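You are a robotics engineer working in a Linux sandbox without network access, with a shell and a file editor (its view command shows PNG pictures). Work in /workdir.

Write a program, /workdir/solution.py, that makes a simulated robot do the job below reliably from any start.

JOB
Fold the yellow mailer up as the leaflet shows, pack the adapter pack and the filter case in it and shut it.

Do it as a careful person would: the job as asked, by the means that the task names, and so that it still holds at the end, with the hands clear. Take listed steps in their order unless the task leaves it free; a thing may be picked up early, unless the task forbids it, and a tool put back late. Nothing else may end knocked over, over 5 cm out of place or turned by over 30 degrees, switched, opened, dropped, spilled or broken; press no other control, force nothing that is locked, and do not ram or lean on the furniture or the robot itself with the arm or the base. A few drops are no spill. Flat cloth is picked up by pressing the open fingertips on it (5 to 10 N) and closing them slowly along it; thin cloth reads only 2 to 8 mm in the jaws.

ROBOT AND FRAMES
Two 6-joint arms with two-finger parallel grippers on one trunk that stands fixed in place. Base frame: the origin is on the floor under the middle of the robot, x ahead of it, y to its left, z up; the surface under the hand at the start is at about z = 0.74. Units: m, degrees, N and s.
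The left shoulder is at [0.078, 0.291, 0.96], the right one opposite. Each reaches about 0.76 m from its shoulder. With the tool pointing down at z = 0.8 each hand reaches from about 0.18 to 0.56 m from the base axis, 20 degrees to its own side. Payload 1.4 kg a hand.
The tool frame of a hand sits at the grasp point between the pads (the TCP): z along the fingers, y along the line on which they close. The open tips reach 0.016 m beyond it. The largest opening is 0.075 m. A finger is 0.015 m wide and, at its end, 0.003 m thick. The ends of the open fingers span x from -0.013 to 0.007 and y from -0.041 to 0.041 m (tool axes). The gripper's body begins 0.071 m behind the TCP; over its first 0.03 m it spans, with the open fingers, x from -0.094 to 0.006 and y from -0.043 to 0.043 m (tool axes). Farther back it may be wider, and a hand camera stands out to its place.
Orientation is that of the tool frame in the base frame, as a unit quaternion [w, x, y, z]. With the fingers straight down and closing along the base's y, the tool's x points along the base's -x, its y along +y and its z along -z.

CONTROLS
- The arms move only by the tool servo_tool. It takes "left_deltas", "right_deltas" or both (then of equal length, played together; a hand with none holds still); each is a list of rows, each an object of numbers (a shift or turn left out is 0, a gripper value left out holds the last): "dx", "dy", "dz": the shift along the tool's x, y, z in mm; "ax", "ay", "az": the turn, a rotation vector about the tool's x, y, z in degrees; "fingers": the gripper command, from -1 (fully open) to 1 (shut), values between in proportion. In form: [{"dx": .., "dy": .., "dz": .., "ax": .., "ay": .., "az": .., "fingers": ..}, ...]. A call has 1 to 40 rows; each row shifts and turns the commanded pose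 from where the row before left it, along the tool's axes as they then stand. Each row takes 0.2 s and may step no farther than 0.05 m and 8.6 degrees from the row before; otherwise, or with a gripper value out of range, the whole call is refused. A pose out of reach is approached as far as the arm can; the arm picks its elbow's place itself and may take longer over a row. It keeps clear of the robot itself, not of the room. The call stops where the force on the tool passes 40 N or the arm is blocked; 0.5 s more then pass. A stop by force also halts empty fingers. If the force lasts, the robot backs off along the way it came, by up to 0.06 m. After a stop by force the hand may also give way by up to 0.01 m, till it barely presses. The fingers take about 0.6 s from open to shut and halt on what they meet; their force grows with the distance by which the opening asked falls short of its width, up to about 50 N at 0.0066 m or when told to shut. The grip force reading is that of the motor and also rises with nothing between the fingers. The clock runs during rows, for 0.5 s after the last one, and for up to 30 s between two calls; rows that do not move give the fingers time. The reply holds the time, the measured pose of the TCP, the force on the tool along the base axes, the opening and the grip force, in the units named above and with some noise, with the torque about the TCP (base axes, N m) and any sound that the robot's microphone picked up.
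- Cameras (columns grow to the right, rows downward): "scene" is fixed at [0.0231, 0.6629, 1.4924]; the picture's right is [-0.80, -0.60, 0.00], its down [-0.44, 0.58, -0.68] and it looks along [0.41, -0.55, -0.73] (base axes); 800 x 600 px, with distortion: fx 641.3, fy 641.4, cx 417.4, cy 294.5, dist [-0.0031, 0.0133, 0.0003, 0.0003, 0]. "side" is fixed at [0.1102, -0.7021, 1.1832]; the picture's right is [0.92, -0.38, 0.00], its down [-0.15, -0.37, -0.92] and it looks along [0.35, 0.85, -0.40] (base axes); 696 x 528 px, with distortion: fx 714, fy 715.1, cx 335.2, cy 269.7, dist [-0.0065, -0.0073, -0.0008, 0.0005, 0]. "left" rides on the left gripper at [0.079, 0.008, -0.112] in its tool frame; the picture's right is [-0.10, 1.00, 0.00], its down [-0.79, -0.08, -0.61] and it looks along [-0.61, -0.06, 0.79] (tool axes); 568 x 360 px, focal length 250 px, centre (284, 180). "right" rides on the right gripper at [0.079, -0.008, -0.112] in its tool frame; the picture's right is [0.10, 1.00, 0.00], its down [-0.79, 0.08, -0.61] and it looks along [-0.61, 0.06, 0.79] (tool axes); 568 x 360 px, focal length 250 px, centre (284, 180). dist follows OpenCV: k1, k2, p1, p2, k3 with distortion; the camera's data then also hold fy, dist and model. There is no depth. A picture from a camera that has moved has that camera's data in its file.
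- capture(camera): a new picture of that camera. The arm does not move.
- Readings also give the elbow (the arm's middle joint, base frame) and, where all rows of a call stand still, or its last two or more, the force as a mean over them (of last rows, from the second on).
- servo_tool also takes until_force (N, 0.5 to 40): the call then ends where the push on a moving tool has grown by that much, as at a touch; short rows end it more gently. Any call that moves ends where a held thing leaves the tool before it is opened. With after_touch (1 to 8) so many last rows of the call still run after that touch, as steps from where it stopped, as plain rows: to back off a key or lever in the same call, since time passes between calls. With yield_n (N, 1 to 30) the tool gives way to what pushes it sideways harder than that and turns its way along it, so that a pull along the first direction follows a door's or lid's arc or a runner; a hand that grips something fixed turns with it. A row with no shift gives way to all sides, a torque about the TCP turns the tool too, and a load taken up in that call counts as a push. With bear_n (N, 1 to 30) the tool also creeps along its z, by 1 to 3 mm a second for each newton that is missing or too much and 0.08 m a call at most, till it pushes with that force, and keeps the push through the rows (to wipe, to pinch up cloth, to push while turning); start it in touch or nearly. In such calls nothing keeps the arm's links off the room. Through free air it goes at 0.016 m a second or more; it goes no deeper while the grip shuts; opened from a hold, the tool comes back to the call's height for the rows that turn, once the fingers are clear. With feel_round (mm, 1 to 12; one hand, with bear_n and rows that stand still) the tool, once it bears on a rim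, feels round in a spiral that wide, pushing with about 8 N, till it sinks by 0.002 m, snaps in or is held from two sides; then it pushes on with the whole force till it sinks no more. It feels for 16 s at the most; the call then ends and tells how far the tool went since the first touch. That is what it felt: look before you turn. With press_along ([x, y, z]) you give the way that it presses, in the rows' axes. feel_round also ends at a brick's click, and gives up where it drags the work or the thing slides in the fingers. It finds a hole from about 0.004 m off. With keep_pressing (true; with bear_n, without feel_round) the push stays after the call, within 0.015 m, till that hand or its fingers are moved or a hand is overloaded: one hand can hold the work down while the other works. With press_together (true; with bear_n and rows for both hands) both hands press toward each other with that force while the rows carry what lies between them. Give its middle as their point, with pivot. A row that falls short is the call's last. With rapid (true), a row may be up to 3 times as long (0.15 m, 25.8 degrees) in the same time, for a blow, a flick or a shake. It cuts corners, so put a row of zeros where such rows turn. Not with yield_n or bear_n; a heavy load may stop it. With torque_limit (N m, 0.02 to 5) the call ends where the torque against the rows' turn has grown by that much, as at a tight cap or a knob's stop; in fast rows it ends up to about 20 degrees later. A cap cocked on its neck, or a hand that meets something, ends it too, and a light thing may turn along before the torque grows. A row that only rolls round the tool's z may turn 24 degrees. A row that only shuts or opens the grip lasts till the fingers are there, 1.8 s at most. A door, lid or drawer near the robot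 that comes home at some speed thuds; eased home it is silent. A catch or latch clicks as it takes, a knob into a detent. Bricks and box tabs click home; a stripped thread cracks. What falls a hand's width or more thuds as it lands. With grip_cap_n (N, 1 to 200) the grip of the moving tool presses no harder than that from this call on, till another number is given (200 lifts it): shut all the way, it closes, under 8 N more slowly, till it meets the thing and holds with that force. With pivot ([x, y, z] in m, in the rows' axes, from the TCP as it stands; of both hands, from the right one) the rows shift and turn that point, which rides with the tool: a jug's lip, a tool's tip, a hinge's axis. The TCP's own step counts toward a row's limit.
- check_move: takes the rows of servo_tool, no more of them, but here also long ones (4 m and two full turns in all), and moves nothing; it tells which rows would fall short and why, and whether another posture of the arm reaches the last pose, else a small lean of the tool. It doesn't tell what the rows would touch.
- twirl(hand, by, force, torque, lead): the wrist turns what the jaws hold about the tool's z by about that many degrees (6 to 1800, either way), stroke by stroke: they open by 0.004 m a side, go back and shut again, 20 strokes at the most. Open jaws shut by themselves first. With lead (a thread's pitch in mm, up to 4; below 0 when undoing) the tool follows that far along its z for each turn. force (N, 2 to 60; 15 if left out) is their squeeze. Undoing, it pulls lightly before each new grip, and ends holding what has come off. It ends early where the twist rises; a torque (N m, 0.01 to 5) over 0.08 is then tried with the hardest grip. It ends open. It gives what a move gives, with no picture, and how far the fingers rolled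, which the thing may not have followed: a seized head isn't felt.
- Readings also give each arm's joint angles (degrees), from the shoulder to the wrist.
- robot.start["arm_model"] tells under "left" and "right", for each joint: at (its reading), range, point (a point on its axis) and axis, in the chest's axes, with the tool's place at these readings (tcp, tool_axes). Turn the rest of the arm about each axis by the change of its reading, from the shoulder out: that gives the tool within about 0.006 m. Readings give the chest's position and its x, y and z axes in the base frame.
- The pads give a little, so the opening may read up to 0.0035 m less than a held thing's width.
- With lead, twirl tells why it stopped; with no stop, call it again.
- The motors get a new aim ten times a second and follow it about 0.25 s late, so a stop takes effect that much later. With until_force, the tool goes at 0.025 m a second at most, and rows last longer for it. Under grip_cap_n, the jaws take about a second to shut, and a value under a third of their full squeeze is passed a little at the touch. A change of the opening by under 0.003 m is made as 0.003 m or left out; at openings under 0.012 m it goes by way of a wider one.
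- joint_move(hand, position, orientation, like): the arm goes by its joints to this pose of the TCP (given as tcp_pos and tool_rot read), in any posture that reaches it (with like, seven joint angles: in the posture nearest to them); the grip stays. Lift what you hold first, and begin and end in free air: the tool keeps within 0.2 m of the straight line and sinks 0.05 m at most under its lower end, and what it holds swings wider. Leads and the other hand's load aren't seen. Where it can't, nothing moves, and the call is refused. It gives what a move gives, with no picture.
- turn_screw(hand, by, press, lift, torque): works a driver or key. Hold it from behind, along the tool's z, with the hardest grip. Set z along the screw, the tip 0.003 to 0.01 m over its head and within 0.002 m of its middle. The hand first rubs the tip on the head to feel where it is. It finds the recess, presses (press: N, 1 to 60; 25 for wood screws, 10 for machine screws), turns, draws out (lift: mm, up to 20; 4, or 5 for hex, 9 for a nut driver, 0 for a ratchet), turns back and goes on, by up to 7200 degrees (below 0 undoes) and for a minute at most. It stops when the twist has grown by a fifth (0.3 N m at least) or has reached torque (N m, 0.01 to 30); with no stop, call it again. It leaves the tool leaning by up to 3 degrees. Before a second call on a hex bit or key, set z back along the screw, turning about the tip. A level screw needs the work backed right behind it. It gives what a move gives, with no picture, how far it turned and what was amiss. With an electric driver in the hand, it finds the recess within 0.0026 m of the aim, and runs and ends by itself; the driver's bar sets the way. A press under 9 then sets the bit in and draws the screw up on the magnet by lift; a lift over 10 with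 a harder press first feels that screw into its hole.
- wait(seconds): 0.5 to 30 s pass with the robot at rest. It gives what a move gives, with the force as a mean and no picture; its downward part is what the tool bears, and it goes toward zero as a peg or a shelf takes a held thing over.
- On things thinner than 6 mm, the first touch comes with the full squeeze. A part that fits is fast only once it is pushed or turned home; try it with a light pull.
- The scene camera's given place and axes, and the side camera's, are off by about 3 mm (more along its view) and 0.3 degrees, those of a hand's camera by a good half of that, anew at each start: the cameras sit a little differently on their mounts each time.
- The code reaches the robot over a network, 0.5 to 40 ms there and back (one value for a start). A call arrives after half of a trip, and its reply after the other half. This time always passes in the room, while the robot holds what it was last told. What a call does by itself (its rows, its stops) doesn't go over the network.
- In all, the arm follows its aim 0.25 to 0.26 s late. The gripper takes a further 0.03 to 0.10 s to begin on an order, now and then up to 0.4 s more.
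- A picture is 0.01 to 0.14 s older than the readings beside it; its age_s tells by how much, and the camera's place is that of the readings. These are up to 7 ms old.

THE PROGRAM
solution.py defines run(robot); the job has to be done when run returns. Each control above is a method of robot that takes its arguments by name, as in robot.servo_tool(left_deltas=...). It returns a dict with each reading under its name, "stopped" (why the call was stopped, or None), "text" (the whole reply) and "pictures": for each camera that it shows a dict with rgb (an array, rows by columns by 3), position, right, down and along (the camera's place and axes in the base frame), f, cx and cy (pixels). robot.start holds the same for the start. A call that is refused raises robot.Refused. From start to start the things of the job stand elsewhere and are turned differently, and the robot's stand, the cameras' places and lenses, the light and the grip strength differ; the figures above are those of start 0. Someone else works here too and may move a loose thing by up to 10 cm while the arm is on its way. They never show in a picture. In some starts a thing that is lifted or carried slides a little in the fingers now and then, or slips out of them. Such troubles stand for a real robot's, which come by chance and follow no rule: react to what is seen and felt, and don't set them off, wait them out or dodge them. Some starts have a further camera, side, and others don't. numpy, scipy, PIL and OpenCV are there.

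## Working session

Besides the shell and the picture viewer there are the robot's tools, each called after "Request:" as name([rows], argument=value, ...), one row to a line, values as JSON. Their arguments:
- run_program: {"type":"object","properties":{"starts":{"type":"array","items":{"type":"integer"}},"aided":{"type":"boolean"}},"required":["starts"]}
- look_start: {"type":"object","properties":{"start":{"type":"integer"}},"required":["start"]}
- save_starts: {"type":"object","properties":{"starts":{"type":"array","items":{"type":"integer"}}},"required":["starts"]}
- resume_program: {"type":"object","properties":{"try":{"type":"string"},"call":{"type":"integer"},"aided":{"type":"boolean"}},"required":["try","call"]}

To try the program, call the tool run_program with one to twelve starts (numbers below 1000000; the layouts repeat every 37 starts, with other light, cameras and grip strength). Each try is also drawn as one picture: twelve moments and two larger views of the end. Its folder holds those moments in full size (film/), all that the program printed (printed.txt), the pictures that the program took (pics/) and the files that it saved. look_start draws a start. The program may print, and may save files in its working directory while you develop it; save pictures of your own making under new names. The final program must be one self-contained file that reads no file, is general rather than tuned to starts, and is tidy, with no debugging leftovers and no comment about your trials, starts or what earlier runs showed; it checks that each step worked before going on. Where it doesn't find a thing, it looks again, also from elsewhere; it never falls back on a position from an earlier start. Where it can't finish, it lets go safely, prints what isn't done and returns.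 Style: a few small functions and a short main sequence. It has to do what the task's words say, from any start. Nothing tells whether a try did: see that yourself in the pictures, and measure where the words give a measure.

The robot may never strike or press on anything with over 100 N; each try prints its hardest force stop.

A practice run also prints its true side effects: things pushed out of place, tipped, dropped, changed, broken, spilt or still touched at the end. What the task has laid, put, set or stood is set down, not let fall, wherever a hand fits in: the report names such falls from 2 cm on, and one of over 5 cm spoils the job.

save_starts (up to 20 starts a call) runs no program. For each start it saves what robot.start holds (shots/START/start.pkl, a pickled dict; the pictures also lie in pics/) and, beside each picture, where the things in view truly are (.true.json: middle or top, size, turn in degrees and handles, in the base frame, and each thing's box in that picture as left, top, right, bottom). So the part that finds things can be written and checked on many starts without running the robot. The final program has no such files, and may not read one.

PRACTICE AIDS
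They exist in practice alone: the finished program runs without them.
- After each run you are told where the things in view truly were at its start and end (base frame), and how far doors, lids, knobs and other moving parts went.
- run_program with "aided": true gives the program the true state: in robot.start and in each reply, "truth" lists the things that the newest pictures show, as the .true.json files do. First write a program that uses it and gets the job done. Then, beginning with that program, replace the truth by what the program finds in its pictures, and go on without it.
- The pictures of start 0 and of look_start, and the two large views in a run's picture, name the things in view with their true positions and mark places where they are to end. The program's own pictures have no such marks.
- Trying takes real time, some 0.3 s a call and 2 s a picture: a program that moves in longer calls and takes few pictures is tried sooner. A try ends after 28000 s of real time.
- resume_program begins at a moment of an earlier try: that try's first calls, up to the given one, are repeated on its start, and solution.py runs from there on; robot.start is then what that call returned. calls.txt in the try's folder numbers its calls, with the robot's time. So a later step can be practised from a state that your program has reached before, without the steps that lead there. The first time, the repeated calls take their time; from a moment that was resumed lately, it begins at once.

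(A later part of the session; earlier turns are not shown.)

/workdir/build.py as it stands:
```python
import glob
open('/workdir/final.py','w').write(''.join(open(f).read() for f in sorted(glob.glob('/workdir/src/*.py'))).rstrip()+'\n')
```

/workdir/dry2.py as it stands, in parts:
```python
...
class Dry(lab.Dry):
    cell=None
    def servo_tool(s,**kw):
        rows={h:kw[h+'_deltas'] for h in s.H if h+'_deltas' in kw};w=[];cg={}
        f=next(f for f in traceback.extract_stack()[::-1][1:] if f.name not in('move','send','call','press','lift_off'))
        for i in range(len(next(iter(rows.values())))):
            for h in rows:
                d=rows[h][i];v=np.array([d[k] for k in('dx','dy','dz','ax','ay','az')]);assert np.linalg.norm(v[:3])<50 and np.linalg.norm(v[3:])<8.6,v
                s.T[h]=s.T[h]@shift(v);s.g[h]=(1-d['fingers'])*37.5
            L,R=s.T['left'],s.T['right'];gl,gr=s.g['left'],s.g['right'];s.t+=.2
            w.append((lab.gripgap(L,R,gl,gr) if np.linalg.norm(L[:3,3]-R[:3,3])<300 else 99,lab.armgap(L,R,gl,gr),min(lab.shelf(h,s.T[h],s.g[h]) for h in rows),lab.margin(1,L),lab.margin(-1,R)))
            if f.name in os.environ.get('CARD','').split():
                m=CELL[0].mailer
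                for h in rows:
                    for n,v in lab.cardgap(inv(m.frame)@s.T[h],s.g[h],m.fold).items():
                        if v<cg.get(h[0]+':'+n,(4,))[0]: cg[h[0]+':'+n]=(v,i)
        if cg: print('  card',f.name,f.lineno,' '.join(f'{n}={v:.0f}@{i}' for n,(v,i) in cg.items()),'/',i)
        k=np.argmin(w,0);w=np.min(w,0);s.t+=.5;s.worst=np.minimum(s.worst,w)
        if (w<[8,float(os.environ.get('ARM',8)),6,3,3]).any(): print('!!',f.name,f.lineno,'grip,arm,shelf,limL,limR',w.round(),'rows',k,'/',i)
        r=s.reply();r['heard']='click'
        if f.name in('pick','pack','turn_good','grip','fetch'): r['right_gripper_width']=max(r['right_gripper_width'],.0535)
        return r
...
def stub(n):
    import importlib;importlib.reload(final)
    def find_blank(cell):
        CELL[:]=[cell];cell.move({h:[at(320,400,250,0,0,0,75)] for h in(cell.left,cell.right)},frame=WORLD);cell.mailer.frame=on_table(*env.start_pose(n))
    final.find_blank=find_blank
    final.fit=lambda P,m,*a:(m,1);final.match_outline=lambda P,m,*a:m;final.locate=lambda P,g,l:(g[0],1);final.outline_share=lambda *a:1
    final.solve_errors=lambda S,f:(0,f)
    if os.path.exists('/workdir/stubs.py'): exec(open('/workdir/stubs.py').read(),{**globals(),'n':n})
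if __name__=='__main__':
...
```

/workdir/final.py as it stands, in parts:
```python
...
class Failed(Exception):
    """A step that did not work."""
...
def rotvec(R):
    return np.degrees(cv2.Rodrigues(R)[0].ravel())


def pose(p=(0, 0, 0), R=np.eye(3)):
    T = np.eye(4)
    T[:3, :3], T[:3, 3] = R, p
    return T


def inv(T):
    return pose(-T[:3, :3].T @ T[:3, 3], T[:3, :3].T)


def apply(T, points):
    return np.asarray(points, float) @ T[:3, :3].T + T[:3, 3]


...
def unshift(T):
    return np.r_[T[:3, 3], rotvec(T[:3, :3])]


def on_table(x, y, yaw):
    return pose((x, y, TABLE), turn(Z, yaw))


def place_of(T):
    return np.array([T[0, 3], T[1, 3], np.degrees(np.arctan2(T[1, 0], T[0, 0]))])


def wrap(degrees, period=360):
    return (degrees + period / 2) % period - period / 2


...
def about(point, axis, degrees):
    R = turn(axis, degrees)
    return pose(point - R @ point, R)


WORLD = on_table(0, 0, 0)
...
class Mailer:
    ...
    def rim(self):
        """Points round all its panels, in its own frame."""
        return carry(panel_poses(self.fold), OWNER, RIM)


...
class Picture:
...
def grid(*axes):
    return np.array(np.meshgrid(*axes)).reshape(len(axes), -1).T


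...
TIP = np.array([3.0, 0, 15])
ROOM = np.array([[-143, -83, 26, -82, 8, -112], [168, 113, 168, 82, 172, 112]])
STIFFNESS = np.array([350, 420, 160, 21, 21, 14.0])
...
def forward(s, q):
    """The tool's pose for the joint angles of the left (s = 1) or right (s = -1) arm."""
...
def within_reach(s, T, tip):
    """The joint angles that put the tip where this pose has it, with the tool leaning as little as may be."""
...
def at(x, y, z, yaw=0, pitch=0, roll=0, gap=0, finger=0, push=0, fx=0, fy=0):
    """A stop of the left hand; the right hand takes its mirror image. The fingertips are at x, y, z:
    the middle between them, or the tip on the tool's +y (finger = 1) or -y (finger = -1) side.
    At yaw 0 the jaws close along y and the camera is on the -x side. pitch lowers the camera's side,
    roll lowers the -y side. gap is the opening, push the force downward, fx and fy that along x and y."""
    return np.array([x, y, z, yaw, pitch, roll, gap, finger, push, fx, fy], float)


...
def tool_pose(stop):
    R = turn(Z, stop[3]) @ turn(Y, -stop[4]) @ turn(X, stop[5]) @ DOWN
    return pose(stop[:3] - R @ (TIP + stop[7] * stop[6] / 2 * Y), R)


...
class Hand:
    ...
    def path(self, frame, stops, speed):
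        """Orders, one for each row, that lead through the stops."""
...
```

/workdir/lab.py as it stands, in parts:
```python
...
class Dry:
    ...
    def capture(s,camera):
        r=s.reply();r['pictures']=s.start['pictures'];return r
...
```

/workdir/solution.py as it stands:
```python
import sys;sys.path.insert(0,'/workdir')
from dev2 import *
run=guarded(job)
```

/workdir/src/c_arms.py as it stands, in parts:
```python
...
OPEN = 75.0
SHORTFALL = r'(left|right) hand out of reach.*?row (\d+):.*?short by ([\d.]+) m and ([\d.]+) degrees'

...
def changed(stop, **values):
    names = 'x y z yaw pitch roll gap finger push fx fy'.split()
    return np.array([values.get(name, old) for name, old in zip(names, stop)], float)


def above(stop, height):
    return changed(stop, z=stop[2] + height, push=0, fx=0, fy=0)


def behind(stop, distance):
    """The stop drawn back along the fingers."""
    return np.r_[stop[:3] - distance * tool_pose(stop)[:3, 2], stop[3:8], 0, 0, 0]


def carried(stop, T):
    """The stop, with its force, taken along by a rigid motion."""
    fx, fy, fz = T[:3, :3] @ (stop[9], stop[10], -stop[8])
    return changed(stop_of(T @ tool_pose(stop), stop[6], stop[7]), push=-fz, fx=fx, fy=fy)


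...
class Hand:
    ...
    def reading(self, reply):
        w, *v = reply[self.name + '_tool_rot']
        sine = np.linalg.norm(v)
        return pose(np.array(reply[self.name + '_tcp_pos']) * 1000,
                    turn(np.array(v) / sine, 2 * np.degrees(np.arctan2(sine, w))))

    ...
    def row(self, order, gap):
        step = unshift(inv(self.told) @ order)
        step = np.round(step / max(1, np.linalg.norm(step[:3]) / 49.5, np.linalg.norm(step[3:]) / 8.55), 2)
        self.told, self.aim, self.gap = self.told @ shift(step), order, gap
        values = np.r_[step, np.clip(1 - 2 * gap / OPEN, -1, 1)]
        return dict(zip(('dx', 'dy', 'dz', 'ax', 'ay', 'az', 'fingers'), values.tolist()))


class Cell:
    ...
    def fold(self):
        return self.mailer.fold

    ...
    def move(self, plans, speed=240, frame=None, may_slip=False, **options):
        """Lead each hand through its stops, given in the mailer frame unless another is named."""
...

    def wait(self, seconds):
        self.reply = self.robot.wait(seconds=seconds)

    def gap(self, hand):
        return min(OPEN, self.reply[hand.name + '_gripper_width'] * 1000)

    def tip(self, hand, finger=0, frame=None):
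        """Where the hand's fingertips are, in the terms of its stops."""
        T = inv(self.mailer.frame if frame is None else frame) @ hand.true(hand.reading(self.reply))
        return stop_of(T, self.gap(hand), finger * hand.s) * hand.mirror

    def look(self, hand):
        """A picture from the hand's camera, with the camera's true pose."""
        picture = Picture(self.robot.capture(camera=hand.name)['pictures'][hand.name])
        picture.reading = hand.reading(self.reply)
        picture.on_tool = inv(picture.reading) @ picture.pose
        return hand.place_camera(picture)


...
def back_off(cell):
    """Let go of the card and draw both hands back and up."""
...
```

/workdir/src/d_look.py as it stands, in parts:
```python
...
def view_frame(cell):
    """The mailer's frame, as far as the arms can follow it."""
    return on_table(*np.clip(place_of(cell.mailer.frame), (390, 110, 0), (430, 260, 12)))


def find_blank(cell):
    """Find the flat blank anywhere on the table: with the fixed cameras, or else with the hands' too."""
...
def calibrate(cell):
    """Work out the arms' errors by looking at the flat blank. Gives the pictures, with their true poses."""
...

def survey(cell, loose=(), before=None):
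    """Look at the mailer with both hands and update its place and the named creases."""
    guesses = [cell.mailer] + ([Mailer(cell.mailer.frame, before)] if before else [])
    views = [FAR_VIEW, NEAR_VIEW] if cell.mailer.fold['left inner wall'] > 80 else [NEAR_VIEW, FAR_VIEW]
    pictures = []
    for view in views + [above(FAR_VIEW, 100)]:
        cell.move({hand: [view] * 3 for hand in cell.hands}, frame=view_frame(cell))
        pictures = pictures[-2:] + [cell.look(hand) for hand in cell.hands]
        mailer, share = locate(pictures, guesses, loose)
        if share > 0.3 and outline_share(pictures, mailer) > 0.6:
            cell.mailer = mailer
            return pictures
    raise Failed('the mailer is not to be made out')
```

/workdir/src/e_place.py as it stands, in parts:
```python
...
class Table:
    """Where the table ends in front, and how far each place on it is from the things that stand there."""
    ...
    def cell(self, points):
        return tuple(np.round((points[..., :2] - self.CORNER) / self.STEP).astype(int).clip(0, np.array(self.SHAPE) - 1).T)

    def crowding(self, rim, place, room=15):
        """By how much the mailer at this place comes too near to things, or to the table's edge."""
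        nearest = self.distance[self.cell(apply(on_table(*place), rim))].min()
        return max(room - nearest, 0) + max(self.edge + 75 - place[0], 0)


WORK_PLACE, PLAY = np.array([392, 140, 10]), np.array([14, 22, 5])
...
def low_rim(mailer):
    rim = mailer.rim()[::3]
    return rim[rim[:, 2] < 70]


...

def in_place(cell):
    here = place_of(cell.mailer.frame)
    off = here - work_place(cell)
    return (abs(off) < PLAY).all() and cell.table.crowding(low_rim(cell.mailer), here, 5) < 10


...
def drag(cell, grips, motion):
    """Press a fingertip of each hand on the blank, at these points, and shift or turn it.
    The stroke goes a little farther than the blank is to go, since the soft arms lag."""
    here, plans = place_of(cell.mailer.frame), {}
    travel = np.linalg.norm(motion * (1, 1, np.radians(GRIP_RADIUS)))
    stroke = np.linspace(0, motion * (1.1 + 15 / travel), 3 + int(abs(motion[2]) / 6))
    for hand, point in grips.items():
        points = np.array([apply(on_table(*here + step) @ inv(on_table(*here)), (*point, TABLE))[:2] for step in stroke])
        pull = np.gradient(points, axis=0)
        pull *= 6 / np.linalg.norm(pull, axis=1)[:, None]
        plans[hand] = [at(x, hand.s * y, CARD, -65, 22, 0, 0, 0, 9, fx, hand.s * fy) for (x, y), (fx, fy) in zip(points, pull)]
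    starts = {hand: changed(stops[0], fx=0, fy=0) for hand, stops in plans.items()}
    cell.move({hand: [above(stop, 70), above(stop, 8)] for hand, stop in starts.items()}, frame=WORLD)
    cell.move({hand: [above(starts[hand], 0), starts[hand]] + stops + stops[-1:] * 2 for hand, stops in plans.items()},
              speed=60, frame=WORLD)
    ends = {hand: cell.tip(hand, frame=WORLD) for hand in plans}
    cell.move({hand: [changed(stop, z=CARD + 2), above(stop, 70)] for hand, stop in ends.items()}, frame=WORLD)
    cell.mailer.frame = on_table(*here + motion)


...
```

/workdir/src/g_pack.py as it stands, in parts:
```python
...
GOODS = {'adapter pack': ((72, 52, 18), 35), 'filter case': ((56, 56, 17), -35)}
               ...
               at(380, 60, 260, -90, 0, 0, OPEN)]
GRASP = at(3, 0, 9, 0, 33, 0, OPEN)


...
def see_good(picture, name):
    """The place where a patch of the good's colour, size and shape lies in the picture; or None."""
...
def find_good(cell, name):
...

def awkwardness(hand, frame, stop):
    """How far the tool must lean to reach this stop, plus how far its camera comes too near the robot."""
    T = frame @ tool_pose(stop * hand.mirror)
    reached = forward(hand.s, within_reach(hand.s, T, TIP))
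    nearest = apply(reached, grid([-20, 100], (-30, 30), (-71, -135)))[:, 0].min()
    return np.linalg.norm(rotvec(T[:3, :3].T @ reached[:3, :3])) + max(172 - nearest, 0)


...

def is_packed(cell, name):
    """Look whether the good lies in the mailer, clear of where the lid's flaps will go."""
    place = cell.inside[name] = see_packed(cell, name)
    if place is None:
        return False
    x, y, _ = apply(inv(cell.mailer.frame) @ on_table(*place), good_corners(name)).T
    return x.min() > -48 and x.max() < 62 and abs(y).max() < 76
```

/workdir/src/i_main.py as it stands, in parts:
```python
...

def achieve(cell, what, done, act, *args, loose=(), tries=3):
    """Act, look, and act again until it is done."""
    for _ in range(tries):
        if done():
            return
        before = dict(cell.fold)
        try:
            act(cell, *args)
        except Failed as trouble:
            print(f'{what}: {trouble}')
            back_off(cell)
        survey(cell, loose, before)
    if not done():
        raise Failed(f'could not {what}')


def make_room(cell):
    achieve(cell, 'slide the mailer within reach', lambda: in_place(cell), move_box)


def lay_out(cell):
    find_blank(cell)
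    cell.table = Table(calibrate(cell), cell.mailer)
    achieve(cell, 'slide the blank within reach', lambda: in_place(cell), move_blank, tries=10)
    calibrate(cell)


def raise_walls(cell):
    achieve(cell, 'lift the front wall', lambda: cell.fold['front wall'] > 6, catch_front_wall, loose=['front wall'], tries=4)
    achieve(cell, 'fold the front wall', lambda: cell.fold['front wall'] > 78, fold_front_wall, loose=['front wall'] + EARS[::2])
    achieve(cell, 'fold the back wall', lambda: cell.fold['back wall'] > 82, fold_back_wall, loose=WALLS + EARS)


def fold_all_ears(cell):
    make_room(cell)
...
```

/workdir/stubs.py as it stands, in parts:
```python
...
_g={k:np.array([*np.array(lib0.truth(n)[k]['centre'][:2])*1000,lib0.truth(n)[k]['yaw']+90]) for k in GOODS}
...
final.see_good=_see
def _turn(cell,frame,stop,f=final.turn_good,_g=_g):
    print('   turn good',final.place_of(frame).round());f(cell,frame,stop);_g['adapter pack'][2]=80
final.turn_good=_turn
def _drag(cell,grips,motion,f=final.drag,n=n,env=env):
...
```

```bash
cd /workdir; cat > /tmp/c.py <<'E'
import sys;sys.path.insert(0,'/workdir')
from final import *
np.set_printoptions(precision=2,suppress=True,linewidth=200)
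def C(s,stop):
    T=WORLD@tool_pose(stop*np.array([1,s,1,s,1,s,1,s,1,1,s]));q=within_reach(s,T,TIP)
    J=(np.array([apply(forward(s,q+0.01*e),TIP) for e in np.eye(6)])-apply(forward(s,q),TIP)).T/np.radians(.01)/1000
    return J/STIFFNESS@J.T*1000,q
for x,y in((320,150),(390,140),(450,250),(520,300),(420,40),(330,380)):
  for yaw,pitch,roll in((-65,22,0),(-65,12,0),(-65,8,0),(-90,12,0),(-90,22,0),(-40,12,0)):
    c,q=C(1,at(x,y,2.6,yaw,pitch,roll));K=np.linalg.inv(c)
    print(x,y,yaw,pitch,'dFz per dx,dy at fixed height (N/mm)',K[2,:2],'Kzz %.1f'%K[2,2],'lean',(K[2,:2]/K[2,2]),'lim',(q==q.clip(*(ROOM+[[.1],[-.1]]))).all())
E
python /tmp/c.py
```

```text
320 150 -65 22 dFz per dx,dy at fixed height (N/mm) [-1.09  1.07] Kzz 5.7 lean [-0.19  0.19] lim True
320 150 -65 12 dFz per dx,dy at fixed height (N/mm) [-0.52  0.24] Kzz 3.9 lean [-0.13  0.06] lim True
320 150 -65 8 dFz per dx,dy at fixed height (N/mm) [-0.37  0.04] Kzz 3.4 lean [-0.11  0.01] lim True
320 150 -90 12 dFz per dx,dy at fixed height (N/mm) [-0.5   0.18] Kzz 3.8 lean [-0.13  0.05] lim True
320 150 -90 22 dFz per dx,dy at fixed height (N/mm) [-0.6   0.85] Kzz 4.6 lean [-0.13  0.19] lim True
320 150 -40 12 dFz per dx,dy at fixed height (N/mm) [-0.53  0.29] Kzz 3.9 lean [-0.13  0.07] lim True
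390 140 -65 22 dFz per dx,dy at fixed height (N/mm) [-0.75  0.63] Kzz 3.4 lean [-0.22  0.19] lim True
390 140 -65 12 dFz per dx,dy at fixed height (N/mm) [-0.4   0.16] Kzz 2.6 lean [-0.16  0.06] lim True
390 140 -65 8 dFz per dx,dy at fixed height (N/mm) [-0.31  0.03] Kzz 2.3 lean [-0.13  0.01] lim True
390 140 -90 12 dFz per dx,dy at fixed height (N/mm) [-0.38  0.12] Kzz 2.5 lean [-0.15  0.05] lim True
390 140 -90 22 dFz per dx,dy at fixed height (N/mm) [-0.44  0.52] Kzz 2.9 lean [-0.16  0.18] lim True
390 140 -40 12 dFz per dx,dy at fixed height (N/mm) [-0.41  0.19] Kzz 2.6 lean [-0.16  0.07] lim True
450 250 -65 22 dFz per dx,dy at fixed height (N/mm) [-0.6   0.31] Kzz 2.6 lean [-0.23  0.12] lim True
450 250 -65 12 dFz per dx,dy at fixed height (N/mm) [-0.37  0.  ] Kzz 2.2 lean [-0.17  0.  ] lim True
450 250 -65 8 dFz per dx,dy at fixed height (N/mm) [-0.3  -0.09] Kzz 2.0 lean [-0.15 -0.05] lim True
450 250 -90 12 dFz per dx,dy at fixed height (N/mm) [-0.35 -0.02] Kzz 2.1 lean [-0.16 -0.01] lim True
450 250 -90 22 dFz per dx,dy at fixed height (N/mm) [-0.35  0.25] Kzz 2.2 lean [-0.16  0.12] lim True
450 250 -40 12 dFz per dx,dy at fixed height (N/mm) [-0.4   0.03] Kzz 2.2 lean [-0.18  0.01] lim True
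520 300 -65 22 dFz per dx,dy at fixed height (N/mm) [-0.42  0.15] Kzz 1.7 lean [-0.25  0.09] lim True
520 300 -65 12 dFz per dx,dy at fixed height (N/mm) [-0.29 -0.03] Kzz 1.6 lean [-0.18 -0.02] lim True
520 300 -65 8 dFz per dx,dy at fixed height (N/mm) [-0.24 -0.1 ] Kzz 1.5 lean [-0.16 -0.06] lim True
520 300 -90 12 dFz per dx,dy at fixed height (N/mm) [-0.27 -0.05] Kzz 1.5 lean [-0.17 -0.03] lim True
520 300 -90 22 dFz per dx,dy at fixed height (N/mm) [-0.25  0.13] Kzz 1.5 lean [-0.17  0.09] lim True
520 300 -40 12 dFz per dx,dy at fixed height (N/mm) [-0.31 -0.02] Kzz 1.6 lean [-0.2  -0.01] lim True
420 40 -65 22 dFz per dx,dy at fixed height (N/mm) [-0.52  0.52] Kzz 2.2 lean [-0.23  0.23] lim True
420 40 -65 12 dFz per dx,dy at fixed height (N/mm) [-0.28  0.19] Kzz 1.7 lean [-0.16  0.11] lim True
420 40 -65 8 dFz per dx,dy at fixed height (N/mm) [-0.21  0.09] Kzz 1.6 lean [-0.13  0.06] lim True
420 40 -90 12 dFz per dx,dy at fixed height (N/mm) [-0.27  0.16] Kzz 1.7 lean [-0.16  0.09] lim True
420 40 -90 22 dFz per dx,dy at fixed height (N/mm) [-0.34  0.45] Kzz 2.0 lean [-0.17  0.23] lim True
420 40 -40 12 dFz per dx,dy at fixed height (N/mm) [-0.28  0.2 ] Kzz 1.7 lean [-0.16  0.12] lim True
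330 380 -65 22 dFz per dx,dy at fixed height (N/mm) [-0.7   0.26] Kzz 4.2 lean [-0.16  0.06] lim True
330 380 -65 12 dFz per dx,dy at fixed height (N/mm) [-0.46 -0.28] Kzz 4.1 lean [-0.11 -0.07] lim True
330 380 -65 8 dFz per dx,dy at fixed height (N/mm) [-0.36 -0.48] Kzz 4.0 lean [-0.09 -0.12] lim True
330 380 -90 12 dFz per dx,dy at fixed height (N/mm) [-0.41 -0.28] Kzz 4.0 lean [-0.1  -0.07] lim True
330 380 -90 22 dFz per dx,dy at fixed height (N/mm) [-0.33  0.24] Kzz 3.5 lean [-0.09  0.07] lim False
330 380 -40 12 dFz per dx,dy at fixed height (N/mm) [-0.52 -0.26] Kzz 4.3 lean [-0.12 -0.06] lim True
```

```bash
cd /workdir; cat >> /tmp/c.py <<'E'
print()
for x,y in((320,150),(390,140),(450,250),(520,300),(420,40),(330,380),(300,0),(400,-100)):
  print(x,y,end=': ')
  for yaw,pitch,roll in((-65,10,10),(-65,10,-10),(-65,12,-14),(-65,12,14)):
    c,q=C(1,at(x,y,2.6,yaw,pitch,roll));K=np.linalg.inv(c)
    print((pitch,roll),K[2,:2]/K[2,2],end=' ')
  print()
E
python /tmp/c.py | tail -8
```

```text
320 150: (10, 10) [-0.25 -0.02] (10, -10) [0.   0.09] (12, -14) [0.04 0.13] (12, 14) [-0.32 -0.03] 
390 140: (10, 10) [-0.27 -0.02] (10, -10) [-0.02  0.08] (12, -14) [0.02 0.12] (12, 14) [-0.34 -0.02] 
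450 250: (10, 10) [-0.29 -0.08] (10, -10) [-0.02  0.03] (12, -14) [0.02 0.06] (12, 14) [-0.35 -0.08] 
520 300: (10, 10) [-0.31 -0.1 ] (10, -10) [-0.03  0.  ] (12, -14) [0.02 0.04] (12, 14) [-0.38 -0.1 ] 
420 40: (10, 10) [-0.27  0.04] (10, -10) [-0.03  0.12] (12, -14) [0.01 0.16] (12, 14) [-0.34  0.04] 
330 380: (10, 10) [-0.23 -0.16] (10, -10) [ 0.03 -0.04] (12, -14) [0.07 0.01] (12, 14) [-0.28 -0.16] 
300 0: (10, 10) [-0.22  0.06] (10, -10) [0.02 0.16] (12, -14) [0.05 0.21] (12, 14) [-0.29  0.06] 
400 -100: (10, 10) [-0.24  0.09] (10, -10) [-0.03  0.18] (12, -14) [0.   0.22] (12, 14) [-0.3   0.11] 
```

```bash
cd /workdir; awk '/MARK \(4/,/MARK \(5/' runs/073_start6/log.txt | grep -v capture | grep -vE "park|survey|seen|see_packed" | cut -c1-150 | sed -n 1,75p; cat runs/073_start6/printed.txt | head -20 | cut -c1-200
```

```text
MARK (4, 'lock_sides') call 173 t=365.5 real=846
ACT slide the mailer within reach 1
174 move_box:853 L[-56,35,28][0,0,-1]w34F[0,0,2]   
175 move_box:854 L[-56,36,27][1,1,-2]w2F[-2,1,1]  fw=90 M=(401,215,10,1,0) 
176 move_box:856 L[-56,35,27][0,0,-2]w2F[-2,0,1]  M=(393,141,10,1,0) 
177 move_box:857 L[-57,35,27][0,0,-2]w34F[1,0,-1]  M=(393,141,10,0,0) 
178 move_box:858 L[-56,91,96][0,1,-3]w34F[1,0,-4]   
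MARK (4, 'slide the mailer within reach') call 181 t=379.6 real=874
  good ada [332.6 -62.5 167.5] [326. -54. 166.]
ACT pack the adapter pack 1
186 find_good:1150 R[-45,468,240][0,0,0]w75F[1,0,-1]   
  good ada [320.4 -55.1 171.2] [326. -54. 166.]
188 pick:1186 R[-93,183,111][-2,1,3]w75F[0,0,2]   
  good ada [323.4 -55.6 166. ] [326. -54. 166.]
190 grip:1173 R[-103,180,11][-1,1,2]w75F[0,-1,2]   
191 grip:1174 R[-103,180,11][-1,1,2]w52F[1,1,0]  ada=(326,-55,753,76,0) 
192 turn_good:1203 R[-102,179,14][0,0,1]w52F[6,3,-4]  ada=(327,-54,756,76,0) 
193 turn_good:1204 R[-103,178,11][-1,-1,2]w52F[4,3,3]  ada=(324,-52,753,169,1) 
194 turn_good:1205 R[-104,178,119][-3,-1,0]w75F[0,-1,-2]  ada=(324,-52,753,169,0) 
195 find_good:1150 R[-47,469,240][-1,1,0]w75F[-3,-1,-2]   
  good ada [317.1 -50.3  80. ] [324. -52. 259.]
197 pick:1186 R[-113,187,110][-1,1,3]w75F[0,0,1]   
  good ada [322.2 -52.5  79.2] [324. -52. 259.]
199 grip:1173 R[-102,172,10][-1,-1,1]w75F[-2,-2,0]   
200 grip:1174 R[-102,171,10][-1,-2,1]w52F[-1,0,0]  ada=(322,-51,753,169,0) 
201 fetch:1214 R[-103,173,39][-2,0,0]w52F[1,1,-3]  ada=(320,-53,782,170,0) 
202 fetch:1215 R[0,150,82][-3,0,-3]w52F[-2,-2,-2]  ada=(414,-9,825,101,1) 
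203 pack:1236 R[4,-35,61][-1,0,3]w52F[0,1,1]  ada=(384,173,804,101,12) 
204 pack:1238 R[4,-35,14][-1,0,1]w52F[0,1,1]  ada=(384,174,758,101,12) 
205 pack:1240 R[4,-34,13][-1,1,0]w61F[1,2,0]  ada=(384,175,752,100,0) 
206 pack:1241 R[-32,148,118][-2,-2,-2]w75F[4,5,0]   
  good ada [382.8 172.6  10.2] [384. 175. 190.]
MARK (4, 'pack the adapter pack') call 213 t=441.0 real=978
  good fil [412.1 -67.5  75.5] [413. -75. 166.]
ACT pack the filter case 1
218 find_good:1150 R[-45,467,241][-1,-1,1]w75F[-1,-1,0]   
  good fil [409.7 -84.8  75.5] [413. -75. 166.]
220 pick:1186 R[-35,215,109][0,-2,2]w75F[-1,0,1]   
  good fil [409.4 -78.2  76.2] [413. -75. 166.]
222 grip:1173 R[-19,217,12][-1,-1,3]w75F[0,1,1]  fil=(362,-58,752,75,0) 
223 grip:1174 R[-19,218,11][-1,0,2]w0F[2,1,-1]   
224 back_off:643 L[-82,175,210][1,0,-1]w20F[-1,1,-1]   
225 back_off:643 R[-56,204,200][-2,1,0]w20F[0,0,-2]   
  good fil [362.  -57.   75.5] [362. -58. 165.]
ACT pack the filter case 2
233 find_good:1150 R[-46,469,240][-1,1,0]w75F[2,0,0]   
  good fil [358.6 -66.7 164.5] [362. -58. 165.]
235 pick:1186 R[-81,189,111][0,-1,3]w75F[-1,0,1]   
  good fil [357.8 -60.2 165.2] [362. -58. 165.]
237 grip:1173 R[-66,192,11][0,1,2]w75F[0,0,2]   
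238 grip:1174 R[-66,193,11][0,1,2]w55F[0,0,1]  fil=(361,-60,753,75,0) 
239 fetch:1214 R[-66,193,39][0,2,0]w55F[2,3,-4]  fil=(361,-61,780,75,0) 
240 fetch:1215 R[1,152,83][-2,2,-2]w55F[1,0,-2]  fil=(419,-9,824,100,0) 
241 pack:1236 R[4,33,61][-1,-2,3]w55F[-3,-6,0]  fil=(399,109,802,101,12) 
242 pack:1238 R[3,34,16][-2,-1,3]w55F[-1,0,2]  fil=(399,108,757,101,12) 
243 pack:1240 R[4,35,14][-1,0,1]w65F[2,4,0]  fil=(399,108,751,101,0) 
244 pack:1241 R[-31,149,121][-1,-1,1]w75F[4,5,0]   
  good fil [398.8 107.2 100.8] [399. 108. 191.]
pack the filter case x2
MARK (4, 'pack the filter case') call 251 t=512.8 real=1102
MARK (5, 'pack_goods') call 251 t=512.8 real=1102
  solved 2.5 [5, 5] [401.1 216.1   2.9] [401. 219.   3.]
  solved 2.4 [5, 5] [401.  217.1   8.9] [401. 219.   9.]
lift the front wall x2
pack the filter case: the filter case is not in the fingers
pack the filter case x2
```

```bash
cd /workdir; python - <<'E'
import re
def sub(f,a,b):
    s=open('src/'+f).read();assert s.count(a)==1,(f,a,s.count(a));open('src/'+f,'w').write(s.replace(a,b))
sub('e_place.py','CARD, -65, 22, 0, 0, 0, 9,','CARD, -65, 10, -11, 0, 0, 9,')
sub('c_arms.py',"SHORTFALL = r'","AXES = 'dx', 'dy', 'dz', 'ax', 'ay', 'az', 'fingers'\nSHORTFALL = r'")
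sub('c_arms.py',"dict(zip(('dx', 'dy', 'dz', 'ax', 'ay', 'az', 'fingers'), values.tolist()))","dict(zip(AXES, values.tolist()))")
sub('c_arms.py',"""    def wait(self, seconds):""","""    def can_reach(self, hand, stops, frame):
        \"\"\"Ask the robot whether the hand can follow these stops.\"\"\"
        orders = [order for order, _ in hand.path(frame, stops, 240)]
        orders = [hand.told] + orders[::-1 - len(orders) // 40][::-1]
        rows = [dict(zip(AXES, unshift(inv(a) @ b).tolist())) for a, b in zip(orders, orders[1:])]
        return 'fall short' not in self.robot.check_move(**{hand.name + '_deltas': rows})['text']

    def wait(self, seconds):""")
sub('c_arms.py',"""        \"\"\"A picture from the hand's camera, with the camera's true pose.\"\"\"
        picture = Picture(self.robot.capture(camera=hand.name)['pictures'][hand.name])
        picture.reading = hand.reading(self.reply)
""","""        \"\"\"A picture from the hand's camera, with the camera's true pose. The hand rests in free air,
        so its reading also shows whether the track of its orders has been lost.\"\"\"
        picture = Picture(self.robot.capture(camera=hand.name)['pictures'][hand.name])
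        picture.reading = hand.reading(self.reply)
        if abs(unshift(inv(hand.told) @ picture.reading)).max() > 5:
            hand.told = picture.reading
""")
sub('d_look.py','''def survey(cell, loose=(), before=None):
    """Look at the mailer with both hands and update its place and the named creases."""
''','''def survey(cell, loose=(), before=None, hands=None):
    """Look at the mailer, as a rule with both hands, and update its place and the named creases."""
    hands = hands or cell.hands
''')
sub('d_look.py','''[view] * 3 for hand in cell.hands}, frame=view_frame(cell))
        pictures = pictures[-2:] + [cell.look(hand) for hand in cell.hands]''','''[view] * 3 for hand in hands}, frame=view_frame(cell))
        pictures = pictures[-2:] + [cell.look(hand) for hand in hands]''')
sub('e_place.py','''def in_place(cell):
''','''def in_place(cell, leeway=1):
''')
sub('e_place.py','''(abs(off) < PLAY).all() and cell.table.crowding(low_rim(cell.mailer), here, 5) < 10''','''(abs(off) < leeway * PLAY).all() and cell.table.crowding(low_rim(cell.mailer), here, 5) < 10 * leeway''')
s=open('src/g_pack.py').read()
i=s.index('def awkwardness');j=s.index('def is_packed')
new='''def awkwardness(cell, frame, stop):
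    """How far the right hand must lean to reach this stop, and how far it comes too near the robot or the mailer."""
    T = frame @ tool_pose(stop * cell.right.mirror)
    reached = forward(-1, within_reach(-1, T, TIP))
    nearest = apply(reached, grid([-20, 100], (-30, 30), (-71, -135)))[:, 0].min()
    card = apply(inv(reached) @ cell.mailer.frame, cell.mailer.rim())[:, None]
    touched = ((card > HAND_PARTS[:, 0]) & (card < HAND_PARTS[:, 1])).all(2).sum()
    return np.linalg.norm(rotvec(T[:3, :3].T @ reached[:3, :3])) + max(175 - nearest, 0) + 4 * np.sqrt(touched)


def best_grasp(cell, name, place):
    """The easiest way to take a good: one of its frames that look alike, and the leaning or the upright stop."""
    def cost(grasp):
        frame, stop = grasp
        return awkwardness(cell, frame, stop) + 12 * (stop is UPRIGHT) + 0.02 * abs(wrap(place_of(frame)[2] - 25))

    frames = [on_table(*place[:2], place[2] + a) for a in range(0, 360, 180 if name == 'adapter pack' else 90)]
    for frame, stop in sorted(((frame, stop) for frame in frames for stop in (GRASP, UPRIGHT)), key=cost):
        if cost((frame, stop)) < 60 and cell.can_reach(cell.right, [above(stop, 130), stop], frame):
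            return frame, stop
    raise Failed(f'there is no getting at the {name}')


def holds(cell, name):
    return abs(cell.gap(cell.right) - GOODS[name][0][1]) < 6


def grip(cell, name, frame, stop):
    cell.move({cell.right: [above(stop, 35), stop, stop]}, speed=100, frame=frame)
    cell.move({cell.right: [changed(stop, gap=0)] * 5}, frame=frame, grip_cap_n=25)
    if not holds(cell, name):
        raise Failed(f'the {name} is not in the fingers')
    return frame, changed(stop, gap=0)


def pick(cell, name):
    """Find a good, look again from close by and grip it. Gives its frame and the stop."""
    hand, place = cell.right, find_good(cell, name)
    for _ in range(4):
        frame, stop = best_grasp(cell, name, place)
        view = behind(changed(stop, pitch=min(stop[4], 10)), 100)
        cell.move({hand: [above(view, 30)] + [view] * 3}, frame=frame)
        seen = see_good(cell.look(hand), name)
        still = seen is not None and np.linalg.norm((seen - place)[:2]) < 15 and abs(wrap(seen[2] - place[2], 90)) < 12
        place = find_good(cell, name) if seen is None else seen
        if still:
            return grip(cell, name, on_table(*place[:2], place_of(frame)[2] + wrap(place[2] - place_of(frame)[2], 90)), stop)
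    raise Failed(f'the {name} does not keep its place')


def set_down(cell, frame, stop, height):
    cell.move({cell.right: [above(stop, height), stop, stop]}, speed=80, frame=frame)
    cell.move({cell.right: [changed(stop, gap=OPEN)] * 3 + [changed(above(stop, 110), gap=OPEN)]}, frame=frame, may_slip=True)


def turn_good(cell, frame, stop):
    """Set the good down again, turned and if need be shifted so that the leaning hand can take it."""
    def cost(step):
        turned = on_table(*step + (*frame[:2, 3], 0))
        return (awkwardness(cell, turned, GRASP) + awkwardness(cell, turned, UPRIGHT)
                + 0.15 * np.linalg.norm(step[:2]) + 0.02 * abs(step[2] - 80))

    step = min(grid((-25, 0, 25), (-50, -25, 0), range(-10, 111, 30)), key=cost)
    cell.move({cell.right: [above(stop, 4)]}, speed=60, frame=frame)
    set_down(cell, on_table(*step + (*frame[:2, 3], 0)), stop, 4)


def sits_well(cell, name):
    """Look at the good in the hand: has it kept its place between the fingers?"""
    picture = cell.look(cell.right)
    picture.pose = on_table(400, 0, 0) @ tool_pose(GRASP) @ cell.right.mount @ picture.on_tool
    place = see_good(picture, name)
    return holds(cell, name) and (place is None or abs(place[0] - 400) < 10)


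def set_in(cell, name):
    """Lower the good in the hand to its place in the mailer, tilted so that the hand clears the side wall."""
    hand, ((_, width, _), y) = cell.right, GOODS[name]
    down = carried(changed(GRASP, x=5, y=-y, z=13, gap=0), about((5, -y, 13), X, -y / 3))
    cell.move({hand: [above(down, 72), above(down, 45)]})
    if not holds(cell, name) or cell.tip(hand)[2] > down[2] + 53:
        raise Failed(f'the {name} does not go in')
    cell.move({hand: [down, down]}, speed=80)
    loose = changed(down, gap=width + 9)
    cell.move({hand: [loose] * 3}, may_slip=True)
    cell.move({hand: [loose, changed(loose, x=-10, z=95), changed(BESIDE_BOX, x=-30, z=120, gap=OPEN)]}, may_slip=True)


def bring(cell, name):
    """Take a good from the table to the mailer. If that fails while it is held, put it back."""
    hand = cell.right
    for _ in range(3):
        frame, stop = pick(cell, name)
        if stop[4] == GRASP[4]:
            break
        turn_good(cell, frame, stop)
    else:
        raise Failed(f'the {name} lies awkwardly')
    try:
        cell.move({hand: [above(stop, 30)]}, frame=frame)
        cell.move({hand: [changed(BESIDE_BOX, z=40)] * 2})
        survey(cell, hands=[cell.left])
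        if not sits_well(cell, name) or not in_place(cell, 3):
            raise Failed(f'the {name} or the mailer has shifted')
        cell.move({hand: [BESIDE_BOX]})
        set_in(cell, name)
    except Failed:
        if holds(cell, name):
            cell.move({hand: [changed(cell.tip(hand), z=BESIDE_BOX[2], gap=0), BESIDE_BOX]}, may_slip=True)
            set_down(cell, frame, stop, 30)
        raise


def set_straight(cell, name, place):
    """Lift a good that lies in the mailer, but in the way of the lid's flaps, and set it in again."""
    askew = wrap(place[2] - place_of(cell.mailer.frame)[2], 180 if name == 'adapter pack' else 90)
    if abs(askew) > 35:
        raise Failed(f'the {name} lies crosswise in the mailer')
    frame, stop = on_table(*place[:2], place_of(cell.mailer.frame)[2] + askew), changed(GRASP, gap=GOODS[name][0][1] + 14)
    cell.move({cell.right: [changed(stop, x=-20, y=150, z=100)]})
    cell.move({cell.right: [above(stop, 80)]}, frame=frame)
    cell.move({cell.right: [above(grip(cell, name, frame, stop)[1], 30)]}, speed=80, frame=frame)
    set_in(cell, name)


def pack(cell, name):
    if cell.inside[name] is None:
        bring(cell, name)
    else:
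        set_straight(cell, name, cell.inside[name])


'''
s=s[:i]+new+s[j:]
s=s.replace("GRASP = at(3, 0, 9, 0, 33, 0, OPEN)\n","""GRASP, UPRIGHT = at(3, 0, 9, 0, 33, 0, OPEN), at(0, 0, 9, 0, -8, 0, OPEN)
BESIDE_BOX = changed(GRASP, y=155, z=85, gap=0)
# the room that the open fingers, the gripper's body and the camera take, in the tool's frame
HAND_PARTS = np.array([[(-18, -46, -71), (12, 46, 20)], [(-100, -48, -230), (12, 48, -66)], [(0, -35, -140), (105, 35, -85)]])
""")
open('src/g_pack.py','w').write(s)
s=open('src/i_main.py').read()
i=s.index('def achieve');j=s.index('def raise_walls')
s=s[:i]+'''def achieve(cell, what, done, act, *args, loose=(), tries=3):
    """Act, look, and act again until it is done."""
    for _ in range(tries):
        if done():
            return
        if act is not slide and cell.fold['lid'] < 20:
            make_room(cell, 2.5)
        before = dict(cell.fold)
        try:
            act(cell, *args)
        except Failed as trouble:
            print(f'{what}: {trouble}')
            back_off(cell)
        survey(cell, loose, before)
    if not done():
        raise Failed(f'could not {what}')


def slide(cell):
    (move_box if cell.fold['front wall'] > 70 else move_blank)(cell)


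def make_room(cell, leeway=1):
    achieve(cell, 'slide the mailer within reach', lambda: in_place(cell, leeway), slide, tries=10)


def lay_out(cell):
    find_blank(cell)
    cell.table = Table(calibrate(cell), cell.mailer)
    make_room(cell)
    calibrate(cell)


'''+s[j:]
open('src/i_main.py','w').write(s)
E
python build.py
sed -i "s/if f.name in('pick','pack','turn_good','grip','fetch')/if f.name in('pick','bring','set_in','turn_good','grip','survey')/" dry2.py
sed -i "s/^    cell=None$/    cell=None\n    def check_move(s,**kw): return {'text':'ok'}/" dry2.py
python - <<'E'
s=open('/workdir/stubs.py').read()
s=s.replace("def _turn(cell,frame,stop,f=final.turn_good,_g=_g):\n    print('   turn good',final.place_of(frame).round());f(cell,frame,stop);_g['adapter pack'][2]=80\nfinal.turn_good=_turn","def _turn(cell,frame,stop,h,f=final.set_down,_g=_g,final=final):\n    p=final.place_of(frame);k=min(_g,key=lambda k:abs(_g[k]-p)[:2].sum());print('   turn good',k,_g[k].round(),p.round());f(cell,frame,stop,h);_g[k]=p\nfinal.set_down=_turn\nfinal.sits_well=lambda *a:True")
open('/workdir/stubs.py','w').write(s)
E
(ARM=20 python dry2.py $(seq 0 18) > /tmp/d1.txt 2>&1 &  ARM=20 python dry2.py $(seq 19 36) > /tmp/d2.txt 2>&1; wait); cat /tmp/d1.txt /tmp/d2.txt | grep -vE "drag [12]|box to|solved|within reach x" | grep -E "ENDED|dry|drag|turn good|pick|grip |bring|set_|:" | cut -c1-150 | head -90
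```

```text
dry 0 275 calls 526 s [11.  16.3 26.4  6.   6. ]
ENDED RecursionError('maximum recursion depth exceeded') ['job:90', 'lay_out:1438', 'make_room:1432', 'achieve:97', 'achieve:1415', 'make_room:1432', 
dry 1 23 calls 25 s [99.  99.  72.5  6.   6. ]
ENDED RecursionError('maximum recursion depth exceeded') ['job:90', 'lay_out:1438', 'make_room:1432', 'achieve:97', 'achieve:1415', 'make_room:1432', 
dry 2 23 calls 24 s [99.  99.  90.5  6.   6. ]
ENDED RecursionError('maximum recursion depth exceeded') ['job:90', 'lay_out:1438', 'make_room:1432', 'achieve:97', 'achieve:1415', 'make_room:1432', 
dry 3 23 calls 25 s [99. 99. 99.  6.  6.]
ENDED RecursionError('maximum recursion depth exceeded') ['job:90', 'lay_out:1438', 'make_room:1432', 'achieve:97', 'achieve:1415', 'make_room:1432', 
dry 4 23 calls 25 s [99.  99.  72.5  6.   6. ]
ENDED RecursionError('maximum recursion depth exceeded') ['job:90', 'lay_out:1438', 'make_room:1432', 'achieve:97', 'achieve:1415', 'make_room:1432', 
dry 5 23 calls 25 s [99.  99.  83.2  6.   6. ]
ENDED RecursionError('maximum recursion depth exceeded') ['job:90', 'pack_goods:1464', 'make_room:1432', 'achieve:97', 'achieve:1415', 'make_room:1432
dry 6 176 calls 334 s [ 9.4 20.4 20.   5.9  6. ]
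ENDED RecursionError('maximum recursion depth exceeded') ['job:90', 'lay_out:1438', 'make_room:1432', 'achieve:97', 'achieve:1415', 'make_room:1432', 
dry 7 23 calls 25 s [99. 99. 99.  6.  6.]
ENDED RecursionError('maximum recursion depth exceeded') ['job:90', 'lay_out:1438', 'make_room:1432', 'achieve:97', 'achieve:1415', 'make_room:1432', 
dry 8 23 calls 24 s [99.  99.  71.2  6.   6. ]
ENDED RecursionError('maximum recursion depth exceeded') ['job:90', 'lay_out:1438', 'make_room:1432', 'achieve:97', 'achieve:1415', 'make_room:1432', 
dry 9 23 calls 25 s [99.  99.  72.5  6.   6. ]
ENDED RecursionError('maximum recursion depth exceeded') ['job:90', 'lay_out:1438', 'make_room:1432', 'achieve:97', 'achieve:1415', 'make_room:1432', 
dry 10 23 calls 25 s [99.  99.  65.8  6.   6. ]
ENDED RecursionError('maximum recursion depth exceeded') ['job:90', 'lay_out:1438', 'make_room:1432', 'achieve:97', 'achieve:1415', 'make_room:1432', 
dry 11 23 calls 25 s [99.  99.  72.5  6.   6. ]
ENDED RecursionError('maximum recursion depth exceeded') ['job:90', 'lay_out:1438', 'make_room:1432', 'achieve:97', 'achieve:1415', 'make_room:1432', 
dry 12 23 calls 24 s [99.  99.  74.9  6.   6. ]
ENDED RecursionError('maximum recursion depth exceeded') ['job:90', 'lay_out:1438', 'make_room:1432', 'achieve:97', 'achieve:1415', 'make_room:1432', 
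dry 13 23 calls 25 s [99.  99.  56.5  6.   6. ]
ENDED RecursionError('maximum recursion depth exceeded') ['job:90', 'lay_out:1438', 'make_room:1432', 'achieve:97', 'achieve:1415', 'make_room:1432', 
dry 14 23 calls 25 s [99.  99.  59.3  6.   6. ]
ENDED RecursionError('maximum recursion depth exceeded') ['job:90', 'lay_out:1438', 'make_room:1432', 'achieve:97', 'achieve:1415', 'make_room:1432', 
dry 15 23 calls 24 s [99.  99.  90.5  6.   6. ]
ENDED RecursionError('maximum recursion depth exceeded') ['job:90', 'lay_out:1438', 'make_room:1432', 'achieve:97', 'achieve:1415', 'make_room:1432', 
dry 16 23 calls 25 s [99.  99.  72.5  6.   6. ]
ENDED RecursionError('maximum recursion depth exceeded') ['job:90', 'lay_out:1438', 'make_room:1432', 'achieve:97', 'achieve:1415', 'make_room:1432', 
dry 17 23 calls 25 s [99.  99.  72.5  6.   6. ]
ENDED RecursionError('maximum recursion depth exceeded') ['job:90', 'lay_out:1438', 'make_room:1432', 'achieve:97', 'achieve:1415', 'make_room:1432', 
dry 18 23 calls 25 s [99. 99. 99.  6.  6.]
ENDED RecursionError('maximum recursion depth exceeded') ['job:90', 'lay_out:1438', 'make_room:1432', 'achieve:97', 'achieve:1415', 'make_room:1432', 
dry 19 23 calls 25 s [99.  99.  80.3  6.   6. ]
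ENDED RecursionError('maximum recursion depth exceeded') ['job:90', 'lay_out:1438', 'make_room:1432', 'achieve:97', 'achieve:1415', 'make_room:1432', 
dry 20 23 calls 25 s [99.  99.  79.9  6.   6. ]
ENDED RecursionError('maximum recursion depth exceeded') ['job:90', 'lay_out:1438', 'make_room:1432', 'achieve:97', 'achieve:1415', 'make_room:1432', 
dry 21 23 calls 24 s [99.  99.  86.1  6.   6. ]
ENDED RecursionError('maximum recursion depth exceeded') ['job:90', 'lay_out:1438', 'make_room:1432', 'achieve:97', 'achieve:1415', 'make_room:1432', 
dry 22 23 calls 24 s [99.  99.  80.3  6.   6. ]
dry 23 266 calls 513 s [10.8 11.4 27.8  6.   6. ]
ENDED RecursionError('maximum recursion depth exceeded') ['job:90', 'lay_out:1438', 'make_room:1432', 'achieve:97', 'achieve:1415', 'make_room:1432', 
dry 24 23 calls 25 s [99. 99. 99.  6.  6.]
ENDED RecursionError('maximum recursion depth exceeded') ['job:90', 'lay_out:1438', 'make_room:1432', 'achieve:97', 'achieve:1415', 'make_room:1432', 
dry 25 23 calls 25 s [99.  99.  78.6  6.   6. ]
ENDED RecursionError('maximum recursion depth exceeded') ['job:90', 'lay_out:1438', 'make_room:1432', 'achieve:97', 'achieve:1415', 'make_room:1432', 
dry 26 23 calls 25 s [99.  99.  80.3  6.   6. ]
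ENDED RecursionError('maximum recursion depth exceeded') ['job:90', 'lay_out:1438', 'make_room:1432', 'achieve:97', 'achieve:1415', 'make_room:1432', 
dry 27 23 calls 25 s [99.  99.  72.5  6.   6. ]
ENDED RecursionError('maximum recursion depth exceeded') ['job:90', 'lay_out:1438', 'make_room:1432', 'achieve:97', 'achieve:1415', 'make_room:1432', 
dry 28 23 calls 25 s [99.  99.  72.5  6.   6. ]
ENDED RecursionError('maximum recursion depth exceeded') ['job:90', 'lay_out:1438', 'make_room:1432', 'achieve:97', 'achieve:1415', 'make_room:1432', 
dry 29 23 calls 25 s [99.  99.  80.3  6.   6. ]
ENDED RecursionError('maximum recursion depth exceeded') ['job:90', 'lay_out:1438', 'make_room:1432', 'achieve:97', 'achieve:1415', 'make_room:1432', 
dry 30 23 calls 25 s [99. 99. 99.  6.  6.]
ENDED RecursionError('maximum recursion depth exceeded') ['job:90', 'lay_out:1438', 'make_room:1432', 'achieve:97', 'achieve:1415', 'make_room:1432', 
dry 31 23 calls 25 s [99.  99.  59.3  6.   6. ]
ENDED RecursionError('maximum recursion depth exceeded') ['job:90', 'lay_out:1438', 'make_room:1432', 'achieve:97', 'achieve:1415', 'make_room:1432', 
dry 32 23 calls 24 s [99. 99. 99.  6.  6.]
ENDED RecursionError('maximum recursion depth exceeded') ['job:90', 'lay_out:1438', 'make_room:1432', 'achieve:97', 'achieve:1415', 'make_room:1432', 
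dry 33 23 calls 25 s [99.  99.  59.3  6.   6. ]
ENDED RecursionError('maximum recursion depth exceeded') ['job:90', 'lay_out:1438', 'make_room:1432', 'achieve:97', 'achieve:1415', 'make_room:1432', 
dry 34 23 calls 25 s [99.  99.  68.2  6.   6. ]
ENDED RecursionError('maximum recursion depth exceeded') ['job:90', 'lay_out:1438', 'make_room:1432', 'achieve:97', 'achieve:1415', 'make_room:1432', 
dry 35 23 calls 24 s [99. 99. 99.  6.  6.]
ENDED RecursionError('maximum recursion depth exceeded') ['job:90', 'lay_out:1438', 'make_room:1432', 'achieve:97', 'achieve:1415', 'make_room:1432', 
dry 36 23 calls 25 s [99.  99.  80.3  6.   6. ]
```

```bash
cd /workdir; python - <<'E'
def sub(f,a,b):
    s=open('src/'+f).read();assert s.count(a)==1,(f,a,s.count(a));open('src/'+f,'w').write(s.replace(a,b))
sub('i_main.py',"loose=(), tries=3):","loose=(), tries=3, anywhere=False):")
sub('i_main.py',"if act is not slide and cell.fold['lid'] < 20:","if not anywhere and cell.fold['lid'] < 20:")
sub('i_main.py',"slide, tries=10)","slide, tries=10, anywhere=True)")
E
python build.py
cat > sub.py <<'E'
def sub(f,a,b):
    s=open('/workdir/src/'+f).read();assert s.count(a)==1,(f,a,s.count(a));open('/workdir/src/'+f,'w').write(s.replace(a,b))
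E
(ARM=20 python dry2.py $(seq 0 18) > /tmp/d1.txt 2>&1 &  ARM=20 python dry2.py $(seq 19 36) > /tmp/d2.txt 2>&1; wait); cat /tmp/d1.txt /tmp/d2.txt | awk '/^dry/{if(b!="")print $2": "b; b="";next} /ENDED|!! (drag|pick|grip|bring|set_|turn_good|find_good)|turn good|pack the/{b=b" | "substr($0,1,110)}' | sed 's/grip,arm,shelf,limL,limR//g; s/  */ /g' | cut -c1-260 | head -40;  cat /tmp/d1.txt /tmp/d2.txt | grep -c ^dry
```

```text
8: | !! grip 1200 [ 99. 327. -23. 31. 20.] rows [0 0 4 0 5] / 6 | !! grip 1201 [ 99. 343. -15. 31. 20.] rows [0 0 0 0 0] / 7 | !! turn_good 1235 [ 99. 342. -2. 31. 20.] rows [0 0 0 0 0] / 0 | turn good adapter pack [ 252. -227. 134.] [ 252. -227. 80.] | !! set
9: | turn good adapter pack [ 305. -130. 183.] [ 305. -130. 80.]
12: | turn good adapter pack [ 290. -295. 163.] [ 290. -295. 80.]
14: | turn good adapter pack [ 251. -255. 170.] [ 251. -255. 80.]
37
```

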